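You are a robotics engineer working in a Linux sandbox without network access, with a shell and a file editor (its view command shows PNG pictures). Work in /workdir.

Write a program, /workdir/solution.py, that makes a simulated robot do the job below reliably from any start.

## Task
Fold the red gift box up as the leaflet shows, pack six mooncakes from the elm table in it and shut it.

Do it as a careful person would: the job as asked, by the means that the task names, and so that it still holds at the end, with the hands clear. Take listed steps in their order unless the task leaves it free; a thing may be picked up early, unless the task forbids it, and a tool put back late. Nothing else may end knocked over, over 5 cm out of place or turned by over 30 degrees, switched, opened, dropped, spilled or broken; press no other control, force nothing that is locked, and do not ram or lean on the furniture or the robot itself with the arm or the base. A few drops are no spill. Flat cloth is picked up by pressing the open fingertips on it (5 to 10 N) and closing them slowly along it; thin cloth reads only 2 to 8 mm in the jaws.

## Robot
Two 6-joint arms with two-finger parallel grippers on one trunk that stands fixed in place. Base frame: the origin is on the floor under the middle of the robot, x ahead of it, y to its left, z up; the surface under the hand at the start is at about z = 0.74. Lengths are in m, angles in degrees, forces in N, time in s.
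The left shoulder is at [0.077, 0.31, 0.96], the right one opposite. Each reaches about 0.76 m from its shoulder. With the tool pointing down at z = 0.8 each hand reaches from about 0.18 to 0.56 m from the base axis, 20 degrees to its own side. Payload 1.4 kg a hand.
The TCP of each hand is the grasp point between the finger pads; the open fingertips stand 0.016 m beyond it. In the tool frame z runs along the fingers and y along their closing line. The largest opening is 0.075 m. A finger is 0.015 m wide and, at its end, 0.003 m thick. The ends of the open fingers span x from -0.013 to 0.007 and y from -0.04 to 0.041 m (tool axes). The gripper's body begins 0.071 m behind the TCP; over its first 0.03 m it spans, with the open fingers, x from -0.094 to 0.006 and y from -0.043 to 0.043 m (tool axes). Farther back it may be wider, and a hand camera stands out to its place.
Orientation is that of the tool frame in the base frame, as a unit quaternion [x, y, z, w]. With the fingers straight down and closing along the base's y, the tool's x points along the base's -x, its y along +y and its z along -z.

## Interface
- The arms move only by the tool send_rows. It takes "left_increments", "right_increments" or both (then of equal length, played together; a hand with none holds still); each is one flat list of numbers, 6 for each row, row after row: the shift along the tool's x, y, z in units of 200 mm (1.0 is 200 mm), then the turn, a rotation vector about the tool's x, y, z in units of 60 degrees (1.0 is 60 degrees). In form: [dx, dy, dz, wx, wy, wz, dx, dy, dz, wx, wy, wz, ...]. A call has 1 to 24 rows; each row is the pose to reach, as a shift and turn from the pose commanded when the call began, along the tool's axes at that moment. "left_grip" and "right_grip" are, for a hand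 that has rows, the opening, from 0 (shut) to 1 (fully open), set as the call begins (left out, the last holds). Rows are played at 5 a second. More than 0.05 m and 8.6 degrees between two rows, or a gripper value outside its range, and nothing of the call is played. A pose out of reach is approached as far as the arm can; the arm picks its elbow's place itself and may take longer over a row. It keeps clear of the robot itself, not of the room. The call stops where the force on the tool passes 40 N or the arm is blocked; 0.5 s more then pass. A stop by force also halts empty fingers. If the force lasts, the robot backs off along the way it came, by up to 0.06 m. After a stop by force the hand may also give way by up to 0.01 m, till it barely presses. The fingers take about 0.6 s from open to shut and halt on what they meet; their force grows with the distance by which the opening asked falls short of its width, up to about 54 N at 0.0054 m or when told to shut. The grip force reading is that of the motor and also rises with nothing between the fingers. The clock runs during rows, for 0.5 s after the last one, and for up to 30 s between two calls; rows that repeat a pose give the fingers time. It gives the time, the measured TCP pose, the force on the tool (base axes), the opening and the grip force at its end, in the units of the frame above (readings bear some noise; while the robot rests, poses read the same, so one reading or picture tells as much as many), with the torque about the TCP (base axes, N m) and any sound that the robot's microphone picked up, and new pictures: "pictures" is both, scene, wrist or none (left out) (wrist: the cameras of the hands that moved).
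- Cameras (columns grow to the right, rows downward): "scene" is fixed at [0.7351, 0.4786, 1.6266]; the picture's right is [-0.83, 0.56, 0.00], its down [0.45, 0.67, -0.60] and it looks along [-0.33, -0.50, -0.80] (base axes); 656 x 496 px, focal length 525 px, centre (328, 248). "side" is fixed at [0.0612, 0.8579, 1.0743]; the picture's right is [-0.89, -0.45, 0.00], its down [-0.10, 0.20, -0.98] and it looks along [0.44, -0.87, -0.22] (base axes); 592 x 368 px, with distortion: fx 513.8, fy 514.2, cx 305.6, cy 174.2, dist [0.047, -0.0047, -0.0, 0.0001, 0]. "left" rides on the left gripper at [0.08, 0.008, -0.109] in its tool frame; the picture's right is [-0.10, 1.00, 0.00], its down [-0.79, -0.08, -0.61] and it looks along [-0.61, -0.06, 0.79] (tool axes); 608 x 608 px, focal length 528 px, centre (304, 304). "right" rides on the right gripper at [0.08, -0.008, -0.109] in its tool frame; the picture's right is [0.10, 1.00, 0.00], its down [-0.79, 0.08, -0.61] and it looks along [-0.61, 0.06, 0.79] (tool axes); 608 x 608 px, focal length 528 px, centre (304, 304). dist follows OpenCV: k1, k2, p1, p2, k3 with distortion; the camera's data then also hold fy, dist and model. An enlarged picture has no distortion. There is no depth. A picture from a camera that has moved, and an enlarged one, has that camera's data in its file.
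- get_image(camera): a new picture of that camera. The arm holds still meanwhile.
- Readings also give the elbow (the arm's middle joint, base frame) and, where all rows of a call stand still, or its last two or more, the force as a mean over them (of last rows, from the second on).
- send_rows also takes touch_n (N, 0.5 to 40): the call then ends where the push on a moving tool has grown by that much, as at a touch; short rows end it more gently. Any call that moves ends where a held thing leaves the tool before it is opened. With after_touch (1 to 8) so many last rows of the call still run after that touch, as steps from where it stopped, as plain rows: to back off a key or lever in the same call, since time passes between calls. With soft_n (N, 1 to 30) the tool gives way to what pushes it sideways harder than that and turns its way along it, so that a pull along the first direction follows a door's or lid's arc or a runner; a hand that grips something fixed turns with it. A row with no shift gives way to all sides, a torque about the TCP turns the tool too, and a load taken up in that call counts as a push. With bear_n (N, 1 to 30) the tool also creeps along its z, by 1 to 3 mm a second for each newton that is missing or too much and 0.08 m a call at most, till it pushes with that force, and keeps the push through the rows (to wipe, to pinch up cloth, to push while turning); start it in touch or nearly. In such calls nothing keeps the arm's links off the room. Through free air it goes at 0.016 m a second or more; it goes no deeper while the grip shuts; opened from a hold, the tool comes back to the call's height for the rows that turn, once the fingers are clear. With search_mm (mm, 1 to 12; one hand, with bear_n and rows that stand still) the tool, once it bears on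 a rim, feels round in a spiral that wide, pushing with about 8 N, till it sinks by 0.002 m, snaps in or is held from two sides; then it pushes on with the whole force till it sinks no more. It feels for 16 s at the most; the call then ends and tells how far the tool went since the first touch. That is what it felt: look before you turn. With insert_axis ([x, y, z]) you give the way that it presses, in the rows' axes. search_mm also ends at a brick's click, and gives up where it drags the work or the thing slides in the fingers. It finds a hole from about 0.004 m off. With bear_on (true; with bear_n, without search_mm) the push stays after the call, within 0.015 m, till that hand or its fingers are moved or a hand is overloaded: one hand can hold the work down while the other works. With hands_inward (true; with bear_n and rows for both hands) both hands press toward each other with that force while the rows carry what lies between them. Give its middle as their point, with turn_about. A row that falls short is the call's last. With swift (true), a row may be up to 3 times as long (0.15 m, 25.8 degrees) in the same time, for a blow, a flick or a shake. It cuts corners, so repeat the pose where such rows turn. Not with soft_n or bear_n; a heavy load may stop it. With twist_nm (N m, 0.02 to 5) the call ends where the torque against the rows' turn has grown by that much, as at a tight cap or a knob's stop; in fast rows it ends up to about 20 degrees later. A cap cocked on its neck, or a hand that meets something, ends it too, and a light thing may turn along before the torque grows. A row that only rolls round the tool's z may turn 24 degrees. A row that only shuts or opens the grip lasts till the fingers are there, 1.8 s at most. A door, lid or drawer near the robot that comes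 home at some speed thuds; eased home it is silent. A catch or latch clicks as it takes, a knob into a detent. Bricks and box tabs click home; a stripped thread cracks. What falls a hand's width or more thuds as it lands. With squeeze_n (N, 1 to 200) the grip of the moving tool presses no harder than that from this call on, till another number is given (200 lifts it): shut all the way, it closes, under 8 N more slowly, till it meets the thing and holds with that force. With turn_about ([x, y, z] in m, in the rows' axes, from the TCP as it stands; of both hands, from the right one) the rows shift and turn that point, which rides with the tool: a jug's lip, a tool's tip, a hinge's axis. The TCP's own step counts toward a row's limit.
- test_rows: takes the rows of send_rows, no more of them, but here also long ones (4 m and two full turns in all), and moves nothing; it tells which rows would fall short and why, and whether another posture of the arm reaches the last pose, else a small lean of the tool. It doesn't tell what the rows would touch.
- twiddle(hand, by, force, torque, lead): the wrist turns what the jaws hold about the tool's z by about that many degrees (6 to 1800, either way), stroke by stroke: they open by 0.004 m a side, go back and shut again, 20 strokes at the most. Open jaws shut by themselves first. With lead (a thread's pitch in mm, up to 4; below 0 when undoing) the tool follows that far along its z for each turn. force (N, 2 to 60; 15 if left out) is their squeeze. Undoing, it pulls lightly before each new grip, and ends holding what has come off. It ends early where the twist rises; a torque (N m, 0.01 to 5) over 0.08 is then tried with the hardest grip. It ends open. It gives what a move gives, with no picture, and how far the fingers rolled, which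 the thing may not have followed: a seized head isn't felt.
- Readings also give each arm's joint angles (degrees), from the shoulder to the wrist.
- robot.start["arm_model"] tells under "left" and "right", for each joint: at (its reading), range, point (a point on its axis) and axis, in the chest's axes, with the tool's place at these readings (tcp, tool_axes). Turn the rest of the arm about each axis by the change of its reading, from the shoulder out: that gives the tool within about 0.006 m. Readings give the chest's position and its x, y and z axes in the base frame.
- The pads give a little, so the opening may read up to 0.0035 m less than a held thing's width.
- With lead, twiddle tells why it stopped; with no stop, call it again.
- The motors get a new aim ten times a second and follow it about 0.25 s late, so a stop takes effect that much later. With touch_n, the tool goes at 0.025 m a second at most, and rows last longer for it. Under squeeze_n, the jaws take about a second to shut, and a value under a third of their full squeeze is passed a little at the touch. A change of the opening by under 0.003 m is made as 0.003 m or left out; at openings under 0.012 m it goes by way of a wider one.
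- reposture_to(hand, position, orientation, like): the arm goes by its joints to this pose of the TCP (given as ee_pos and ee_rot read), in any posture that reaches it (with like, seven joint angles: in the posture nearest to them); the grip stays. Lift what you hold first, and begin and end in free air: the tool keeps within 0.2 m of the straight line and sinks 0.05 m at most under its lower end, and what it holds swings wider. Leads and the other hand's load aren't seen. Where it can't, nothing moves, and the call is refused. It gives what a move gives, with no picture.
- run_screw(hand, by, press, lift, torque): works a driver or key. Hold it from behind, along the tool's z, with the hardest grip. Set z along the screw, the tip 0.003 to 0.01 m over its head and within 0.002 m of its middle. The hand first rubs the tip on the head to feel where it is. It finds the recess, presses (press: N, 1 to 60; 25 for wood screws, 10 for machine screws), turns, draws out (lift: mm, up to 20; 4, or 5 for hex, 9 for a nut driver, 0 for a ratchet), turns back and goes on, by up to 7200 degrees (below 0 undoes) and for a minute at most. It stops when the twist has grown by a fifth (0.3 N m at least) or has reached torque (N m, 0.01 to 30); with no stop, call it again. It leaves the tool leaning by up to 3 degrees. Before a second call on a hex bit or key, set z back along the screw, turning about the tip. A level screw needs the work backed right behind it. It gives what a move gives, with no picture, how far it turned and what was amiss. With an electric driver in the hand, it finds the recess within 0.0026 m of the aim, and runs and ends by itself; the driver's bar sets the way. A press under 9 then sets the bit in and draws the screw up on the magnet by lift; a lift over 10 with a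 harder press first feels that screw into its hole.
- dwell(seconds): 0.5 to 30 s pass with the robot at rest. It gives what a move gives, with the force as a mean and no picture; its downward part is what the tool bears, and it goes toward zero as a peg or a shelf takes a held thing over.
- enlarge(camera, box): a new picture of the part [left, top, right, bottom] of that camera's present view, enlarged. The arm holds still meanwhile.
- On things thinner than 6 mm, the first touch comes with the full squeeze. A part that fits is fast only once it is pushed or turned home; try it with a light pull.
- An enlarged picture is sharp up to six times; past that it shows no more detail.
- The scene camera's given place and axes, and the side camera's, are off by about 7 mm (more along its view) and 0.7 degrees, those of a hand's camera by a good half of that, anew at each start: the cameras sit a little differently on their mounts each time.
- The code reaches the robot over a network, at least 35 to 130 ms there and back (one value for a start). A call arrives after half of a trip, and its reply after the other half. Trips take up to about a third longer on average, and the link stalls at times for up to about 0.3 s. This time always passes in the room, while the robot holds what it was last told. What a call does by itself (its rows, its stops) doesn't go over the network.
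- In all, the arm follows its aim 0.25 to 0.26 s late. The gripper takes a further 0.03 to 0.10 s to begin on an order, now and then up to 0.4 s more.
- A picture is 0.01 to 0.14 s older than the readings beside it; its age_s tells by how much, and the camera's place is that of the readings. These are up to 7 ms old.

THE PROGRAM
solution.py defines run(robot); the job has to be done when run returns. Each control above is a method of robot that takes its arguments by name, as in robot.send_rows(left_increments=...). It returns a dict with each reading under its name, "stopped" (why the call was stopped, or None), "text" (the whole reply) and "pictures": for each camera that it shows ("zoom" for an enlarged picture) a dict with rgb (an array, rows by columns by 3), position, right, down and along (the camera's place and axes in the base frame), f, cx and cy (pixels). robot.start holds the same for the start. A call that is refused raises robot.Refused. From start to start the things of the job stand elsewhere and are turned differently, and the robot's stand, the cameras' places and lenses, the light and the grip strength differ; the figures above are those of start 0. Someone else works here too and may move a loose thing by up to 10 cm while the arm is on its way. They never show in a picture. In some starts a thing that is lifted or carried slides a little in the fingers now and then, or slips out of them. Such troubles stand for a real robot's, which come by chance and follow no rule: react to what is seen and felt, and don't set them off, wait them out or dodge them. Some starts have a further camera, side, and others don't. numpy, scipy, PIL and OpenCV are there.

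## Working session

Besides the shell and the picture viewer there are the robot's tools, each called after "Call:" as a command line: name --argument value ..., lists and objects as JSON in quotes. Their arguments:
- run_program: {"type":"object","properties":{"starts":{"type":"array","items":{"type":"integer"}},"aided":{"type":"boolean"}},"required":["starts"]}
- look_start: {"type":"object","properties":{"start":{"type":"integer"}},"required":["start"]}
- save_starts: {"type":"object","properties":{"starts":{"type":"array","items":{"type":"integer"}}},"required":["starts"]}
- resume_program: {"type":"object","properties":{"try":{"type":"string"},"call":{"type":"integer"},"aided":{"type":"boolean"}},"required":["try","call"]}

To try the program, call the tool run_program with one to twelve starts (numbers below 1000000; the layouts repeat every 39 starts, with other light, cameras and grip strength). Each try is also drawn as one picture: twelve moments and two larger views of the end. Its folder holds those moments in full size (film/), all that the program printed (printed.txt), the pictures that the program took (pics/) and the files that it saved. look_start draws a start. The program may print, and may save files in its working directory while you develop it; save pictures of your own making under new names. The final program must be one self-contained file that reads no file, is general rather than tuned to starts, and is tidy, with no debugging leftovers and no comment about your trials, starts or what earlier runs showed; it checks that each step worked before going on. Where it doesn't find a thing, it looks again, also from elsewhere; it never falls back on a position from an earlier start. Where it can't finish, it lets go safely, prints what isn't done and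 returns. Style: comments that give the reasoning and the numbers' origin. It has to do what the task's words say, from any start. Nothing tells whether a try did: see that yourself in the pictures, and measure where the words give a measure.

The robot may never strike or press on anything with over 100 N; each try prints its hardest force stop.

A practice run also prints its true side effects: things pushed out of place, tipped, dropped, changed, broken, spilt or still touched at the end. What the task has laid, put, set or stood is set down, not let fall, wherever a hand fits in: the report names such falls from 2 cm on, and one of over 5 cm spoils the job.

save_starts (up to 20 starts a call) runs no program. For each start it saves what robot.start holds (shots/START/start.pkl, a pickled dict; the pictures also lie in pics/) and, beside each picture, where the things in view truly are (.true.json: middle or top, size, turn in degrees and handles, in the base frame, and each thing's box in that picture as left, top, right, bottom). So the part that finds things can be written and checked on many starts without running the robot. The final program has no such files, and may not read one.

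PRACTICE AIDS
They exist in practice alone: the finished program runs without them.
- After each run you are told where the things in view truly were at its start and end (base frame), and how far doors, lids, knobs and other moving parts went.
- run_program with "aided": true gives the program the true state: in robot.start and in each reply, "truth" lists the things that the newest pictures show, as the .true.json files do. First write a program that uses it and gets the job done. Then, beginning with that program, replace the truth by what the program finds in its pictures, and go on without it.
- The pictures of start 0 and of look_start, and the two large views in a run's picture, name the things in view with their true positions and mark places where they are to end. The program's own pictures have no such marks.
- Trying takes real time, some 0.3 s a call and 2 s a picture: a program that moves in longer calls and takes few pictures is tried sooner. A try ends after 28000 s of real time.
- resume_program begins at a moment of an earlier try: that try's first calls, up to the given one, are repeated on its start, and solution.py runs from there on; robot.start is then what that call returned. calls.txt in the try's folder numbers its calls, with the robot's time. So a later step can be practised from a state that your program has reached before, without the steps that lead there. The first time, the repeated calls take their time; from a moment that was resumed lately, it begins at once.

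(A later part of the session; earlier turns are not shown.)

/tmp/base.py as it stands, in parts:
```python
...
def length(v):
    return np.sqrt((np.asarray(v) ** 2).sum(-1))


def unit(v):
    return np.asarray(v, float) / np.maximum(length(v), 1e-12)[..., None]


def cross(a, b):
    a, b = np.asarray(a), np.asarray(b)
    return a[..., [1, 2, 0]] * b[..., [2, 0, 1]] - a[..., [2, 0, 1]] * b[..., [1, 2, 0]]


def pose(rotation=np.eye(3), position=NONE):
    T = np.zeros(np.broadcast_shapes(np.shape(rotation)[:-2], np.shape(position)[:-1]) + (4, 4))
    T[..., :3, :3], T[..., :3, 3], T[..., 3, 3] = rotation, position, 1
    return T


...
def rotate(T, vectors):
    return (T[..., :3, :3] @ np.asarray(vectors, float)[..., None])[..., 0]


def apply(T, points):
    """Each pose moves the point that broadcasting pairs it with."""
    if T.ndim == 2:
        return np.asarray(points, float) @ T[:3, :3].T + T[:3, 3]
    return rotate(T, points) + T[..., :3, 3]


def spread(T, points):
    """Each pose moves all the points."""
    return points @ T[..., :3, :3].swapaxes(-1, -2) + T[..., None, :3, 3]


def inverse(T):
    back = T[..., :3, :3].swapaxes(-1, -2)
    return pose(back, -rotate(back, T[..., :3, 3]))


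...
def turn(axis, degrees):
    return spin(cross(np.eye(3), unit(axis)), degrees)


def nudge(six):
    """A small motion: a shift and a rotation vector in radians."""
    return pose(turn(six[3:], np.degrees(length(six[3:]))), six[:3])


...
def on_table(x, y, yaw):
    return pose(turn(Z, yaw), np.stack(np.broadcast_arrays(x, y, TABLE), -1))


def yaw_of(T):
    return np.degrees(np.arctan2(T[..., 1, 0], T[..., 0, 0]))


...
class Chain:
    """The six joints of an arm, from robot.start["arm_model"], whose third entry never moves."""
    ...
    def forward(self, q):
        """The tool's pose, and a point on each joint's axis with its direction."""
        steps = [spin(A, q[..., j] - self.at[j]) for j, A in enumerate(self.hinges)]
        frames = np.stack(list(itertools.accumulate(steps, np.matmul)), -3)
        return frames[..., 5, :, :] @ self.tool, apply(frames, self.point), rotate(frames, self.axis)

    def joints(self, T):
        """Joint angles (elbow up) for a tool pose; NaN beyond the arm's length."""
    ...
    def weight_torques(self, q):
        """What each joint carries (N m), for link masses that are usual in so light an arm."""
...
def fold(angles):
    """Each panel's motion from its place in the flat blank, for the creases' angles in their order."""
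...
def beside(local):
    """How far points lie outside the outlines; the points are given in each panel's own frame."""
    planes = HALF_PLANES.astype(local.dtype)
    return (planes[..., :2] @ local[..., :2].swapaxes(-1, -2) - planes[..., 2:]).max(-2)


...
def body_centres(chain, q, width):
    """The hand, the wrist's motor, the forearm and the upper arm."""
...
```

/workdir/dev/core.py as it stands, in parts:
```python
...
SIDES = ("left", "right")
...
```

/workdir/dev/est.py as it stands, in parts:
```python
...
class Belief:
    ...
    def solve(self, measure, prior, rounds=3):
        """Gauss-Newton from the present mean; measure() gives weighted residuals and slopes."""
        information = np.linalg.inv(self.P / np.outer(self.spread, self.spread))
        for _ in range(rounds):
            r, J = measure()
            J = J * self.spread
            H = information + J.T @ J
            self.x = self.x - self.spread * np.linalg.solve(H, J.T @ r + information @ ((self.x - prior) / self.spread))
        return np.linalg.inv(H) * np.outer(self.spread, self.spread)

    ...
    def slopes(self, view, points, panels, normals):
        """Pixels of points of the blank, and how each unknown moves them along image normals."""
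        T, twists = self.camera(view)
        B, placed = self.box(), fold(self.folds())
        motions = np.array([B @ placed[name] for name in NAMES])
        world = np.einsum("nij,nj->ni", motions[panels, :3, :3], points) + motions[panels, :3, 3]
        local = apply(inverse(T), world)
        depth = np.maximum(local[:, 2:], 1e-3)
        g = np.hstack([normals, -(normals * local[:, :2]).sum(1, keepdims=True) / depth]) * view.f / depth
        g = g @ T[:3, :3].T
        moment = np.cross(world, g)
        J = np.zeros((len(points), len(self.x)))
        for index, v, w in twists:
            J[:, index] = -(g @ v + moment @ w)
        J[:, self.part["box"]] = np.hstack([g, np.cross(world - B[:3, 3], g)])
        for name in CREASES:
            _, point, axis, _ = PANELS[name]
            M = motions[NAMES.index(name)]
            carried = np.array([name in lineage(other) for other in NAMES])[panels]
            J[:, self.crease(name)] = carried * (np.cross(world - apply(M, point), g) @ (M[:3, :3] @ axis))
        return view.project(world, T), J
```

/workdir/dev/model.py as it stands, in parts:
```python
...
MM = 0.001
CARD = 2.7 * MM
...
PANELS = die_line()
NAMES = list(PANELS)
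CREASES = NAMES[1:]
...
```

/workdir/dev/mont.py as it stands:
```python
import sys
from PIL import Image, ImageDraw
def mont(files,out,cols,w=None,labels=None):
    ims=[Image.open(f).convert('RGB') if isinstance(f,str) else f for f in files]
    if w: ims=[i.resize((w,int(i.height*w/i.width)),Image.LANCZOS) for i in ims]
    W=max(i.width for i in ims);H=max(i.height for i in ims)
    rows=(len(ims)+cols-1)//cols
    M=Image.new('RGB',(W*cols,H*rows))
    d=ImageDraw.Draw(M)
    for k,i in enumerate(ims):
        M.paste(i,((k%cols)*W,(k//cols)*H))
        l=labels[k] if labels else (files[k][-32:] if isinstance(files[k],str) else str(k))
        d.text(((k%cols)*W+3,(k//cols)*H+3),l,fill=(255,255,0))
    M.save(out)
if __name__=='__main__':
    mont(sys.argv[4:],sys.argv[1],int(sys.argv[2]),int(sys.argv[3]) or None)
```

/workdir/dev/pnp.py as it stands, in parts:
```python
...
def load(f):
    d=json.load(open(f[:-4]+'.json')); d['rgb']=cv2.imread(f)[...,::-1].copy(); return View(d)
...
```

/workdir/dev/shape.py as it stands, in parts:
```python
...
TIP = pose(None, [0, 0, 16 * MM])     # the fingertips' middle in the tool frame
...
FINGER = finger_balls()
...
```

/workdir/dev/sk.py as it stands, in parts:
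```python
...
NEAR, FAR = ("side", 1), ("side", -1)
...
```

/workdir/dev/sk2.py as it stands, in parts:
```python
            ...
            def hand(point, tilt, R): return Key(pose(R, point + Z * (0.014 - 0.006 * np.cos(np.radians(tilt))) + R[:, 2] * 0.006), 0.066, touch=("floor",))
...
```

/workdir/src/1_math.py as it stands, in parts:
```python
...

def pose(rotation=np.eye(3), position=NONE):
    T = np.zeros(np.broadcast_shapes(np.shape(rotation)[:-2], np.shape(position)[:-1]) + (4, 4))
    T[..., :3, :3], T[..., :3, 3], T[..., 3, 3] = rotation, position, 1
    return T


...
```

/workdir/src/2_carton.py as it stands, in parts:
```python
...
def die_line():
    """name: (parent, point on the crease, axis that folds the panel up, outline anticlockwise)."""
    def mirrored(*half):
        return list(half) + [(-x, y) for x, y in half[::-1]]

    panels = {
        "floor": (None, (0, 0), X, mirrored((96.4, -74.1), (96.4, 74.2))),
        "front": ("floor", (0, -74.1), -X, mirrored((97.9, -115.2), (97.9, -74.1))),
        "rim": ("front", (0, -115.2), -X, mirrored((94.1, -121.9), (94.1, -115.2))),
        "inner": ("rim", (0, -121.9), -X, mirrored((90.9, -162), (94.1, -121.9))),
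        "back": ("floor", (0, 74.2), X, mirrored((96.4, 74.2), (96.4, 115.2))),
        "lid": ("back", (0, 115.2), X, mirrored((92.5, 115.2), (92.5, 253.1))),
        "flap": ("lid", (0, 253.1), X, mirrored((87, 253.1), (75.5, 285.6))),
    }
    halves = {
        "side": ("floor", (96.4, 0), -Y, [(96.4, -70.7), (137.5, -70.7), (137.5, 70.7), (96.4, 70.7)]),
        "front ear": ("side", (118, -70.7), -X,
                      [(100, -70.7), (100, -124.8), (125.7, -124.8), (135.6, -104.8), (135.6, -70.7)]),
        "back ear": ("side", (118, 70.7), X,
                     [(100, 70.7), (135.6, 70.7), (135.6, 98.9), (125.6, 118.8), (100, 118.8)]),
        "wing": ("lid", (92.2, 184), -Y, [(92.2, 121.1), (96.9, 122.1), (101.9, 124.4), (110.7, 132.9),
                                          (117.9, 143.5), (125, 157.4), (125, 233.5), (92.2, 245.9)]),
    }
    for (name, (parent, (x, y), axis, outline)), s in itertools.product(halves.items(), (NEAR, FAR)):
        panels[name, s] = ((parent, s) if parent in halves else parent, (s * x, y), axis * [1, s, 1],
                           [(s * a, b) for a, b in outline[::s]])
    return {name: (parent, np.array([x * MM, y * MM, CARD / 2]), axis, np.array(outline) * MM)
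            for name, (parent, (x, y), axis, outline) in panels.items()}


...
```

View /workdir/view/a.png

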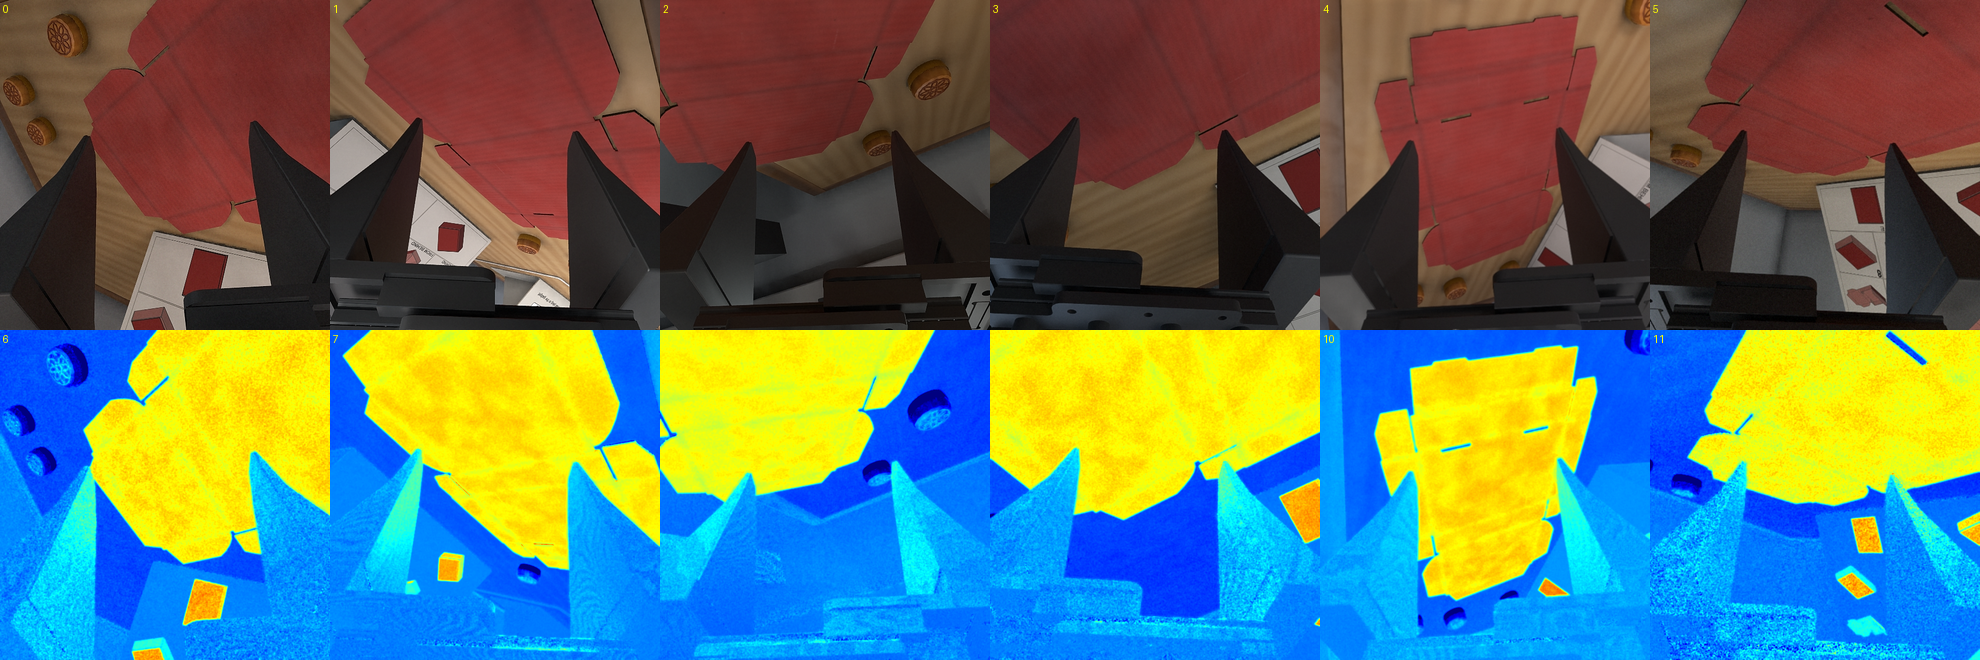

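```bash
cd /workdir/src && cat > 4_sight.py <<'E'


# ------------------------------------------------------------------------------------------------
# Pictures. Redness, log(R B / G^2), is about 0.8 on the card's faces in any light, and within 0.15
# of zero on wood, on grey things and on the card's cut edges. Warmth, log(R / B), is about 0.5 on
# wood, twice that on pastry, and about zero on the leaflet, the walls and the floor.

RED = 0.36
APEX = np.array([4.8, 2.0, 16.0]) * MM  # a shut finger's top as its camera sees it, in the tool frame
DIRECTIONS = 12


def sample(image, pixels):
    """An image's values at any array of pixels; zero outside it."""
    where = np.moveaxis(pixels, -1, 0)[::-1]
    return ndimage.map_coordinates(image, where, order=1, output=np.float32)


class View:
    """A picture with its pinhole model. Camera poses have x to the right, y down and z along."""

    def __init__(self, picture, hand=None):
        self.rgb, self.f, self.hand = picture["rgb"], picture["f"], hand
        # Pixel centres lie at whole numbers in the array, at halves in the camera's data.
        self.centre = np.array([picture["cx"], picture["cy"]]) - 0.5
        self.size = np.array(self.rgb.shape[1::-1])
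        axes = np.column_stack([picture[key] for key in ("right", "down", "along")])
        self.given = pose(Rotation.from_matrix(axes).as_matrix(), picture["position"])
        if hand:
            self.q, self.width, self.mount = hand.q, hand.width, inverse(hand.read) @ self.given
        r, g, b = np.log(cv2.GaussianBlur(self.rgb.astype(np.float32), (0, 0), 0.8) + 6).transpose(2, 0, 1)
        self.red, self.warm, self.bright = r + b - 2 * g, r - b, r
        self.free = np.ones(self.red.shape, np.uint8)

    def pixels(self, local):
        return self.f * local[..., :2] / np.maximum(local[..., 2:], 1e-3) + self.centre

    def project(self, camera, points):
        return self.pixels(apply(inverse(camera), points))

    def mask(self, camera, centres, radii):
        """Rule out the part of the picture that these balls cover."""
        local = apply(inverse(camera), centres)
        for (u, v), point, radius in zip(self.pixels(local), local, radii):
            if point[2] > max(radius, 0.5 * length(point)):
                cv2.circle(self.free, (int(u), int(v)), int(self.f * radius * length(point) / point[2] ** 2), 0, -1)

    @functools.cached_property
    def edge_distances(self):
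        """For each direction of passing from red to not red, how far away the nearest such edge is."""
        red = (self.red > RED).astype(np.uint8)
        red = cv2.morphologyEx(red, cv2.MORPH_OPEN, np.ones((2, 2), np.uint8), anchor=(0, 0))
        edge = (red > cv2.erode(red, np.ones((3, 3), np.uint8))) & (self.free > 0)
        dv, du = np.gradient(cv2.GaussianBlur(np.clip(self.red, 0, 2 * RED), (0, 0), 1.2))
        direction = np.arctan2(-dv[edge], -du[edge]) / (2 * np.pi) * DIRECTIONS
        maps = []
        for k in range(DIRECTIONS):
            others = np.ones_like(red)
            others[edge] = abs((direction - k + DIRECTIONS / 2) % DIRECTIONS - DIRECTIONS / 2) > 1
            maps.append(cv2.distanceTransform(others, cv2.DIST_L2, 3))
        return np.array(maps)

    def trace(self, points, tangents):
        """Pixels, outward normals, foreshortening and pixels a metre of edge points in the camera's frame."""
        pixels = self.pixels(points)
        scale = self.f / np.maximum(points[..., 2], 1e-3)
        way = (self.pixels(points + MM * tangents) - pixels) / (MM * scale[..., None])
        inside = (abs(pixels - self.size / 2) < self.size / 2 - 4).all(-1) & (points[..., 2] > 0.05)
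        pixels = np.where(inside[..., None], pixels, 0)
        u, v = np.moveaxis(np.rint(pixels).astype(int), -1, 0)
        return pixels, unit(way[..., ::-1] * [-1, 1]), length(way) * inside * self.free[v, u], scale

    def agreement(self, points, tangents, tolerance):
        """How well each edge point is borne out (0 to 1), and its weight."""
        pixels, normals, weight, scale = self.trace(points, tangents)
        u, v = np.moveaxis(np.rint(pixels).astype(int), -1, 0)
        k = np.rint(np.arctan2(normals[..., 1], normals[..., 0]) / (2 * np.pi) * DIRECTIONS).astype(int)
        miss = (self.edge_distances[k % DIRECTIONS, v, u] / (tolerance * scale + 1)) ** 2
        return np.maximum(1 - miss, 0), weight

    def finger_apex(self, guess):
        """The pixel of a fingertip's top near a guess; None where it isn't clear."""
        u, v = np.rint(guess).astype(int)
        left, top = u - 55, v - 45
        patch = cv2.resize(np.exp(self.bright[top:v + 60, left:u + 55]), None, fx=4, fy=4)
        dark, bright = np.percentile(patch[-80:], 8), np.percentile(patch[:160], 10)
        if bright < 1.5 * dark + 12:
            return None
        _, labels, stats, _ = cv2.connectedComponentsWithStats((patch < (dark + bright) / 2).astype(np.uint8))
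        rows, columns = np.nonzero(labels == 1 + stats[1:, cv2.CC_STAT_AREA].argmax())
        first = rows.min()
        cap = (rows >= first + 16) & (rows < first + 32)
        if first == 0 or not 24 < cap.sum() / 16 < 80:
            return None
        # The cap's area gives its top more finely than its first row does.
        height = np.count_nonzero(rows < first + 24) / (cap.sum() / 16)
        return np.array([left + (columns[cap].mean() + 0.5) / 4 - 0.5, top + (first + 24 - height) / 4 - 0.5])


def card_edges(eye, motions, pick):
    """Where an eye sees red end, for one or more shapes of the carton (its panels' motions).

    That is the rim of a face that looks at the eye, where the cut edge shows beside it or where no
    card lies behind. Gives points on the blank, in space, their tangents, and which of them show.
    """
    eyes = apply(inverse(motions), eye)
    own, out = motions[..., RIM_PANEL[pick], :, :], RIM_OUT[pick]
    sight = unit(eyes[..., RIM_PANEL[pick], :] - RIM_AT[pick])
    face = np.sign(sight[..., 2:])
    flat = RIM_AT[pick] + face * CARD / 2 * Z
    points, tangents = apply(own, flat), rotate(own, face * cross(Z, out))
    past = points + 2.5 * MM * unit(cross(tangents, eye - points))
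    rays = (spread(inverse(motions), past[..., None, :, :]) - eyes[..., None, :]).astype(np.float32)
    share = (CARD / 2 - eyes[..., None, 2]).astype(np.float32) / (rays[..., 2] + 1e-9)
    hit = (beside(eyes[..., None, :].astype(np.float32) + share[..., None] * rays) < 0.5 * MM) & (share > 0)
    hit &= np.arange(len(NAMES))[:, None] != RIM_PANEL[pick]
    striped = RIM_CUT[pick] & ((sight * out).sum(-1) > 0.45)
    hidden = (hit & (share < 1)).any(-2) | (abs(sight[..., 2]) < 0.1)
    return flat, points, tangents, ~hidden & (striped | ~hit.any(-2))


def hunt(score, guess, middle, span, count):
    """The best point of a range, by evenly spread tries that close in on the best finds."""
    pattern = 2 * (np.outer(np.arange(count), [0.6180340, 0.4142136, 0.7320508][:len(guess)]) % 1) - 1
    best = np.array([middle], float)
    for share, tolerance, tries in ((1, 0.012, count), (0.2, 0.006, count // 2), (0.06, 0.003, count // 3)):
        points = np.vstack([guess, best, np.resize(best, (tries, len(guess))) + share * pattern[:tries] * span])
        best = points[np.argsort(-score(points, tolerance))[:6]]
    return best[0]


class Belief:
    """One Gaussian over the arms' errors, the cameras' mounts, the box's pose and its creases (in radians)."""

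    # Creases that are sought together, and the angles that they can have.
    GROUPS = ([{("side", s): (-5, 110)} for s in (NEAR, FAR)]
              + [{(ear, s): (-35, 115)} for ear in ("front ear", "back ear") for s in (NEAR, FAR)]
              + [{"front": (-5, 95), "rim": (-5, 100), "inner": (-10, 115)}, {"back": (-5, 95), "lid": (-15, 100)}]
              + [{("wing", s): (-20, 115)} for s in (NEAR, FAR)] + [{"flap": (-20, 115)}])

    def __init__(self, hands):
        self.hands = hands
        # The task gives the cameras' errors; a joint's zero, sag and play add up to its 2 to 6 degrees.
        spreads = {"scene": [0.008, 0.008, 0.015, 0.012, 0.012, 0.012],
                   "box": [0.1, 0.1, 0.0003, 0.002, 0.002, 0.5], "folds": [0.004] * len(CREASES)}
        for side in SIDES:
            spreads[side, "zero"] = np.radians([0.7] * 6)
            spreads[side, "sag"] = np.radians([0, 0.04, 0.05, 0.15, 0.15, 0])
            spreads[side, "play"] = np.radians([0.15, 0.2, 0.15, 0.2, 0.25, 0.25])
            spreads[side, "mount"] = [0.004, 0.004, 0.008, 0.007, 0.007, 0.007]
        ends = np.cumsum([len(v) for v in spreads.values()])
        self.part = {key: np.arange(end - len(v), end) for (key, v), end in zip(spreads.items(), ends)}
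        self.spread = np.concatenate(list(spreads.values())) + 1e-7
        self.x, self.P = np.zeros(ends[-1]), np.diag(self.spread ** 2)
        self["box"] = [0.45, 0, TABLE, 0, 0, np.pi]
        for side in SIDES:
            self[side, "sag"] = np.radians([0, 0.04, 0.05, 0.12, 0.1, 0])

    def __getitem__(self, key):
        return self.x[self.part[key]]

    def __setitem__(self, key, value):
        self.x[self.part[key]] = value

    def renew(self, key, value):
        """Forget all about these unknowns but that they are near a value."""
        index = self.part[key]
        self.x[index] = value
        self.P[index, :] = self.P[:, index] = 0
        self.P[index, index] = self.spread[index] ** 2

    def loosen(self, way, angle):
        """The box may have moved by so much, and its creases by so many degrees."""
        index = np.r_[self.part["box"][[0, 1, 5]], self.part["folds"]]
        self.P[index, index] += np.square([way, way, way / 0.15] + [np.radians(angle)] * len(CREASES))

    @property
    def box(self):
        x, y, z, pitch, roll, yaw = self["box"]
        return nudge(np.array([x, y, z, pitch, roll, 0])) @ pose(turn(Z, np.degrees(yaw)))

    @box.setter
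    def box(self, B):
        self["box"] = [*B[:2, 3], TABLE, 0, 0, np.radians(yaw_of(B))]

    @property
    def folds(self):
        return dict(zip(CREASES, np.degrees(self["folds"])))

    def expect(self, folds):
        self["folds"] = np.radians(list({**self.folds, **folds}.values()))

    def motions(self):
        return self.box @ fold(np.degrees(self["folds"]))

    def joint_errors(self, hand, q):
        """True minus read joint angles."""
        side = hand.side
        return np.degrees(self[side, "zero"] + self[side, "play"] + self[side, "sag"] * hand.chain.weight_torques(q))

    def camera(self, view):
        """A picture's true camera pose, and as twists (v, w) how each unknown moves it."""
        twists = np.zeros((len(self.x), 6))
        if view.hand:
            side, chain = view.hand.side, view.hand.chain
            key = side, "mount"
            T, p, a = chain.forward(view.q + self.joint_errors(view.hand, view.q))
            T = T @ view.mount @ nudge(self[key])
            for name, gain in (("zero", 1), ("play", 1), ("sag", chain.weight_torques(view.q)[:, None])):
                twists[self.part[side, name]] = gain * np.hstack([cross(p, a), a])
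        else:
            key, T = "scene", view.given @ nudge(self["scene"])
        axes = T[:3, :3].T
        twists[self.part[key]] = np.block([[axes, 0 * axes], [cross(T[:3, 3], axes), axes]])
        return T, twists

    def view(self, picture, hand=None):
        """A new picture, with the arms masked out. A hand's camera has moved, so its play is new."""
        view = View(picture, hand)
        if hand:
            self.renew((hand.side, "play"), 0)
        camera = self.camera(view)[0]
        for other in self.hands.values():
            centres = body_centres(other.chain, other.q + self.joint_errors(other, other.q), other.width)
            if other is hand:
                count = 2 * len(FINGER)
                view.mask(camera, centres[:count], RADII[:count] + 4 * MM)
                view.free[int(view.project(view.mount, [0.012, 0, -0.045])[1]):] = 0  # the palm
            else:
                view.mask(camera, centres, RADII + 14 * MM)
        return view

    def solve(self, measure, prior, rounds):
        """Gauss-Newton from the present mean; measure() gives weighted residuals and slopes."""
        scale = np.outer(self.spread, self.spread)
        information = np.linalg.inv(self.P / scale)
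        for _ in range(rounds):
            r, J = measure()
            J = J * self.spread
            H = information + J.T @ J
            self.x = self.x - self.spread * np.linalg.solve(H, J.T @ r + information @ ((self.x - prior) / self.spread))
        return np.linalg.inv(H) * scale

    def see_fingertips(self, view):
        """Tie a hand's camera to its fingers by the pixels of their open tips."""
        key = view.hand.side, "mount"
        tips = np.array([APEX * [1, s, 1] + s * view.width / 2 * Y for s in (1, -1)])
        found = [view.finger_apex(p) for p in view.project(view.mount @ nudge(self[key]), tips)]
        if found[0] is None or found[1] is None:
            return False

        def residuals(six):
            return (view.project(view.mount @ nudge(six), tips) - found).ravel() / 0.6

        def measure():
            r, J = residuals(self[key]), np.zeros((4, len(self.x)))
            J[:, self.part[key]] = np.transpose([residuals(self[key] + 1e-6 * e) - r for e in np.eye(6)]) / 1e-6
            return r, J

        prior = self.x.copy()
        P = self.solve(measure, prior, 3)
        fits = abs(residuals(self[key])).max() < 2.5
        self.x, self.P = (self.x, P) if fits else (prior, self.P)
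        return fits

    def slopes(self, view, flat, panels, normals):
        """Pixels of points of the blank, and how each unknown moves them along image normals."""
        camera, twists = self.camera(view)
        motions = self.motions()
        points = apply(motions[panels], flat)
        local = apply(inverse(camera), points)
        pull = np.hstack([normals, -(normals * local[:, :2]).sum(1, keepdims=True) / local[:, 2:]])
        pull = (pull * view.f / local[:, 2:]) @ camera[:3, :3].T
        wrench = np.hstack([pull, cross(points, pull)])
        J = -wrench @ twists.T
        J[:, self.part["box"]] = np.hstack([pull, cross(points - self.box[:3, 3], pull)])
        axes = rotate(motions[1:], [PANELS[name][2] for name in CREASES])
        pivots = apply(motions[1:], [PANELS[name][1] for name in CREASES])
        J[:, self.part["folds"]] = wrench @ np.hstack([cross(pivots, axes), axes]).T * CARRIES[:, panels].T
        return view.pixels(local), J

    def refine(self, views, reaches=(0.005, 0.003, 0.002), first=None):
        """Fit all unknowns to the edges nearest to the expected ones (as if the box stood at `first`)."""
        prior = self.x.copy()
        for reach in reaches:
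            motions = self.motions() if first is None else first @ inverse(self.box) @ self.motions()
            first, matches = None, []
            for view in views:
                camera = self.camera(view)[0]
                flat, points, tangents, shown = card_edges(camera[:3, 3], motions, slice(None))
                pixels, normals, weight, scale = view.trace(apply(inverse(camera), points), tangents @ camera[:3, :3])
                use = np.flatnonzero(shown & (weight > 0.3))
                steps = np.outer(reach * scale[use] + 1, np.linspace(-1, 1, 25))
                line = pixels[use, None] + steps[..., None] * normals[use, None]
                over, free = sample(view.red, line) - RED, sample(view.free, line) > 0.99
                a, b = over[:, :-1], over[:, 1:]
                offsets = steps[:, :-1] + np.diff(steps) * a / np.maximum(a - b, 1e-6)
                offsets = np.where((a > 0) & (b <= 0) & free[:, :-1] & free[:, 1:], offsets, np.inf)
                offset = offsets[np.arange(len(use)), abs(offsets).argmin(1)]
                use, offset = use[np.isfinite(offset)], offset[np.isfinite(offset)]
                matches.append((view, flat[use], RIM_PANEL[use], normals[use],
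                                pixels[use] + offset[:, None] * normals[use], scale[use]))

            def measure():
                rows = []
                for view, flat, panels, normals, found, scale in matches:
                    pixels, J = self.slopes(view, flat, panels, normals)
                    r = ((pixels - found) * normals).sum(1)
                    # Neighbouring points err alike, so each counts for little; far-off ones for less.
                    noise = (1 + 0.4 * reach * scale) * np.sqrt(1 + (r / (0.3 + 0.3 * reach * scale)) ** 2)
                    rows.append(np.column_stack([r, J]) / noise[:, None])
                rows = np.vstack(rows)
                return rows[:, 0], rows[:, 1:]

            P = self.solve(measure, prior, 3)
        self.P = P

    def support(self, views, tolerance=0.003):
        """For each panel, the number of its edge points that are seen and that should be."""
        seen, due = np.zeros((2, len(NAMES)))
        for view in views:
            camera = self.camera(view)[0]
            _, points, tangents, shown = card_edges(camera[:3, 3], self.motions(), slice(None))
            value, weight = view.agreement(apply(inverse(camera), points), tangents @ camera[:3, :3], tolerance)
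            seen += np.bincount(RIM_PANEL, shown * weight * value, len(NAMES))
            due += np.bincount(RIM_PANEL, shown * weight, len(NAMES))
        return seen, due

    def seek_box(self, views, way, angle, count):
        """The best pose for the box as it is folded, up to so far from the expected one."""
        sets = []
        for view in views:
            camera = self.camera(view)[0]
            _, points, tangents, shown = card_edges(camera[:3, 3], self.motions(), slice(None, None, 2))
            sets.append((view, inverse(camera), apply(inverse(self.box), points[shown]), tangents[shown] @ self.box[:3, :3]))
        guess = np.array([*self.box[:2, 3], yaw_of(self.box)])

        def score(tries, tolerance):
            total = -0.02 * length((tries - guess) / [0.001, 0.001, 0.4]) * (way < 0.05)
            for (view, back, points, tangents), part in itertools.product(sets, range(0, len(tries), 1000)):
                T = back @ on_table(*tries[part:part + 1000].T)
                value, weight = view.agreement(spread(T, points), tangents @ T[:, :3, :3].swapaxes(1, 2),
                                               tolerance * np.clip(way / 0.06, 0.7, 1.7))
                total[part:part + 1000] += ((value - 0.25) * weight).sum(1)
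            return total

        return on_table(*hunt(score, guess, guess, [way, way, angle], count))

    def seek_folds(self, views, group):
        """The best angles for a group of creases; it takes some evidence to leave the expected ones."""
        which = [CREASES.index(name) for name in group]
        pick = np.flatnonzero(CARRIES[which].any(0)[RIM_PANEL])[::2 if len(which) > 1 else 1]
        angles, cameras = np.degrees(self["folds"]), [self.camera(view)[0] for view in views]

        def score(tries, tolerance):
            shapes = np.tile(angles, (len(tries), 1))
            shapes[:, which] = tries
            motions, total = self.box @ fold(shapes), -np.minimum(length(tries - angles[which]), 30) / 15
            for view, camera in zip(views, cameras):
                _, points, tangents, shown = card_edges(camera[:3, 3], motions, pick)
                value, weight = view.agreement(apply(inverse(camera), points), tangents @ camera[:3, :3],
                                               tolerance * (0.5 if len(which) == 1 else 1))
                total += ((value - 0.4) * weight * shown).sum(1)
            return total

        limits = np.array(list(group.values()))
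        best = hunt(score, angles[which], limits.mean(1), np.ptp(limits, axis=1) / 2, 40 if len(which) == 1 else 300)
        self.expect(dict(zip(group, best)))

    def follow(self, views):
        """Find the box and its creases again; gives the share of its edges that the pictures bear out."""
        best = None
        expected = self.x.copy(), self.P.copy()
        for way, angle, count in ((0.02, 8, 600), (0.13, 40, 8000)):
            self.x, self.P = (a.copy() for a in expected)
            self.box = self.seek_box(views, way, angle, count)
            for _ in range(2):
                for group in self.GROUPS:
                    seen, due = (n[[NAMES.index(name) for name in group]] for n in self.support(views))
                    if np.any(seen < 0.75 * due - 1) or due.sum() < 8:
                        self.seek_folds(views, group)
                before = self.x.copy()
                self.P = expected[1].copy()
                self.loosen(0.02, 6)
                self.refine(views)
                if abs(self.x - before)[self.part["box"][:2]].max() < 0.002:
                    break
            seen, due = self.support(views)
            share = seen.sum() / (due.sum() + 10)
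            if best is None or share > best[0]:
                best = share, self.x, self.P
            if share > 0.55:
                break
        share, self.x, self.P = best
        return share

    def adjust(self, view, way):
        """Learn from one picture whose camera may be off by so much; gives edge points seen and due."""
        before = self.x.copy(), self.P.copy()
        self.refine([view], (0.008, 0.004, 0.003, 0.002), self.seek_box([view], way, way * 250, 900))
        seen, due = (n.sum() for n in self.support([view]))
        if seen < 0.5 * due:
            self.x, self.P = before
        return seen, due
E
cat > /tmp/t.py <<'E'
import pickle,time,sys
class H: pass
def sethands(hands,d):
    for s,h in hands.items(): h.read=d['read'][s]; h.q=h.chain.joints(h.read); h.width=d['width'][s]
for n in (4,23,30,35,36,37):
    D=pickle.load(open('/workdir/runs/088_start%d/data.pkl'%n,'rb')); s=D['start']
    chest=pose(np.array(s['chest axes']).T,s['chest position']); hands={}
    for side in SIDES:
        h=H(); h.side=side; h.chain=Chain(s['arm_model'][side],chest); hands[side]=h
    b=Belief(hands); t=[x for x in s['truth'] if x['name']=='red gift box'][0]; TB=on_table(*t['centre'][:2],t['yaw'])
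    data=D['data']; sethands(hands,data[1]); t0=time.time()
    v=b.view(data[1]['pic']); b.box=b.seek_box([v],0.25,180,30000)
    print(n,'global',(inverse(TB)@b.box)[:2,3].round(3),yaw_of(inverse(TB)@b.box).round(1),round(time.time()-t0,2),np.round(b.adjust(v,0.02)))
    order=[k for pair in zip(range(2,15),range(15,28)) for k in pair if k<len(data)]
    out={'left':[],'right':[]}
    for k in order:
        d=data[k]; sethands(hands,d); h=hands[d['cam']]; t0=time.time()
        v=b.view(d['pic'],h); ft=b.see_fingertips(v)
        tip=lambda: (inverse(b.box)@h.chain.forward(h.q+b.joint_errors(h,h.q))[0]@TIP)[:3,3]
        a=tip(); seen,due=b.adjust(v,0.035 if len(out[h.side])<3 else 0.012); e=(tip()-a)*1000
        out[h.side].append('%.1f%s(%d/%d)'%(length(e),'' if ft else '!',seen,due))
    for k,o in out.items(): print('  ',k,' '.join(o))
    print('   box err',((inverse(TB)@b.box)[:3,3]*1000).round(1),yaw_of(inverse(TB)@b.box).round(1),round(time.time()-t0,2),'sag',np.degrees(b['left','sag']).round(2),np.degrees(b['right','sag']).round(2))
E
cat [1234]*.py /tmp/t.py > /tmp/t2.py && timeout 300 python3 /tmp/t2.py
```

```text
4 global [0.001 0.001] 0.4 4.17 [269. 294.]
   left 4.1(107/120) 3.6(85/88) 1.1!(149/164) 0.6(85/89) 1.5!(111/193) 1.7!(52/58) 1.0(108/113) 0.3!(75/120) 0.9(92/99) 1.0(68/74) 1.7!(97/107) 0.5!(71/89) 0.7(125/132)
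   right 10.2(74/83) 2.4!(85/98) 2.7!(124/147) 7.5!(78/106) 4.3!(65/70) 2.6!(59/62) 3.7!(62/77) 4.2!(100/110) 2.9!(60/65) 2.8!(45/47) 0.6!(72/89) 2.6!(91/97) 2.4!(97/113)
   box err [ 6.3  3.  -0. ] -0.4 0.36 sag [0.   0.01 0.05 0.17 0.11 0.  ] [ 0.    0.07  0.04 -0.01  0.1   0.  ]
23 global [0.015 0.006] -1.3 4.0 [82. 87.]
   left 18.8(129/151) 3.5!(96/114) 1.6(133/147) 1.2(106/118) 0.6!(90/94) 0.9(145/171) 0.7(71/75) 0.8!(91/99) 0.7!(94/107) 0.4!(143/162) 0.7!(102/120) 1.1(89/92) 0.9(79/83)
   right 4.1!(105/112) 0.9(76/88) 3.0(101/113) 1.4(73/76) 1.7!(41/42) 0.5(57/61) 1.0(137/164) 0.2(87/96) 0.7!(106/111) 1.5(71/81) 0.9!(99/112) 0.3!(120/137) 0.8(96/103)
   box err [ 2.8  5.8 -0.1] -1.3 0.34 sag [ 0.    0.03  0.04  0.14  0.13 -0.  ] [0.   0.02 0.05 0.21 0.11 0.  ]
30 global [0.02  0.013] 0.2 3.85 [233. 265.]
   left 0.0!(50/131) 8.1(77/111) 6.1(142/156) 3.4!(131/152) 1.2(89/94) 1.1!(115/141) 0.7(100/109) 2.0(71/78) 0.8!(56/63) 1.2!(73/83) 0.6!(138/159) 1.2!(102/110) 1.7!(101/106)
   right 9.6(67/91) 11.5(110/115) 1.3(81/87) 1.2!(76/81) 1.4!(80/85) 1.8(63/76) 2.4!(100/162) 1.0(98/113) 0.9!(155/170) 0.9!(121/141) 1.7!(68/79) 0.5(99/102) 0.3(84/93)
   box err [-7.6 -6.5  0. ] 0.1 0.24 sag [ 0.    0.03  0.03  0.1   0.08 -0.  ] [ 0.    0.04  0.03  0.14  0.08 -0.  ]
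35 global [ 0.003 -0.015] -0.1 3.88 [280. 312.]
   left 16.3(123/144) 2.8(101/121) 2.5(120/128) 1.1!(101/110) 1.3(88/93) 0.5!(153/180) 1.0!(93/96) 0.8!(86/92) 0.7!(99/113) 1.2(129/150) 0.9(99/116) 1.7(71/74) 0.6!(85/90)
   right 15.8!(103/113) 2.4(79/86) 1.6!(121/138) 1.6!(79/83) 1.0!(55/62) 1.7(70/75) 4.6(152/199) 1.5!(94/105) 1.1!(157/178) 1.1(78/92) 2.3(106/126) 0.7!(111/131) 1.2(81/83)
   box err [-4.7 -8.9  0. ] 1.6 0.31 sag [ 0.    0.04  0.05  0.19  0.14 -0.  ] [ 0.    0.03  0.04  0.14  0.16 -0.  ]
36 global [0.007 0.007] 0.2 3.84 [37. 44.]
   left 20.5(92/121) 14.9!(93/125) 1.4!(132/143) 4.5!(112/129) 3.7!(89/100) 2.9!(148/172) 3.2!(105/116) 3.4!(83/88) 2.8!(89/94) 0.9!(88/101) 0.6!(111/134) 1.9!(87/97) 0.5(65/69)
   right 10.9(57/109) 0.0!(74/158) 8.0!(125/143) 5.3!(59/78) 7.7!(114/155) 3.1!(89/123) 8.6!(74/91) 6.9!(69/99) 1.8!(55/71) 9.6!(76/107) 0.0!(25/56) 5.3!(104/120) 0.0!(8/142)
   box err [  1.5 -13.8   0. ] 1.4 0.28 sag [ 0.    0.01  0.07  0.21  0.07 -0.  ] [ 0.    0.04  0.08  0.07  0.11 -0.  ]
37 global [0.019 0.02 ] -1.2 3.77 [245. 275.]
   left 7.7(140/154) 3.5!(100/118) 0.8(112/118) 1.3(139/149) 1.2(91/96) 1.1(152/180) 1.8(119/127) 0.5(84/88) 2.0(159/177) 1.6(108/120) 2.6(63/67) 0.7(66/70) 1.2(115/122)
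   right 4.7(81/89) 1.8!(107/121) 1.7!(116/151) 3.2(85/94) 2.9(142/163) 0.1!(127/136) 1.0(72/86) 2.4(107/121) 0.5!(119/146) 1.1(95/105) 0.6(128/142) 1.2(87/93) 1.2!(83/102)
   box err [ 3.8  3.8 -0.1] -0.7 0.28 sag [ 0.    0.04  0.05  0.17  0.05 -0.  ] [ 0.    0.04  0.05  0.2   0.1  -0.  ]
```

```bash
cd /workdir/src && cat > /tmp/t.py <<'E'
import pickle,time,sys
sys.path.insert(0,'/workdir/dev')
from mont import mont
from PIL import Image
class H: pass
ims=[]
for n in (4,23,30,35,36,37):
    D=pickle.load(open('/workdir/runs/088_start%d/data.pkl'%n,'rb')); s=D['start']
    for k in (2,6,15,16,18,20):
        d=D['data'][k]; h=H(); h.q=None; h.width=d['width'][d['cam']]; h.read=d['read'][d['cam']]
        v=View(d['pic'],h); tips=np.array([APEX * [1, s, 1] + s * v.width / 2 * Y for s in (1, -1)])
        for g in v.project(v.mount,tips):
            f=v.finger_apex(g); u,w=np.rint(g).astype(int); im=cv2.resize(v.rgb[w-45:w+60,u-55:u+55],None,fx=1.5,fy=1.5); im=np.clip(im*1.5,0,255).astype(np.uint8)
            if f is not None: cv2.circle(im,tuple(np.rint((f-[u-55,w-45])*1.5).astype(int)),2,(0,255,0),-1)
            ims.append(Image.fromarray(im))
mont(ims,'/workdir/view/a.png',12,None,labels=['']*len(ims))
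E
cat [1234]*.py /tmp/t.py > /tmp/t2.py && timeout 300 python3 /tmp/t2.py
```

```text
(no output)
```

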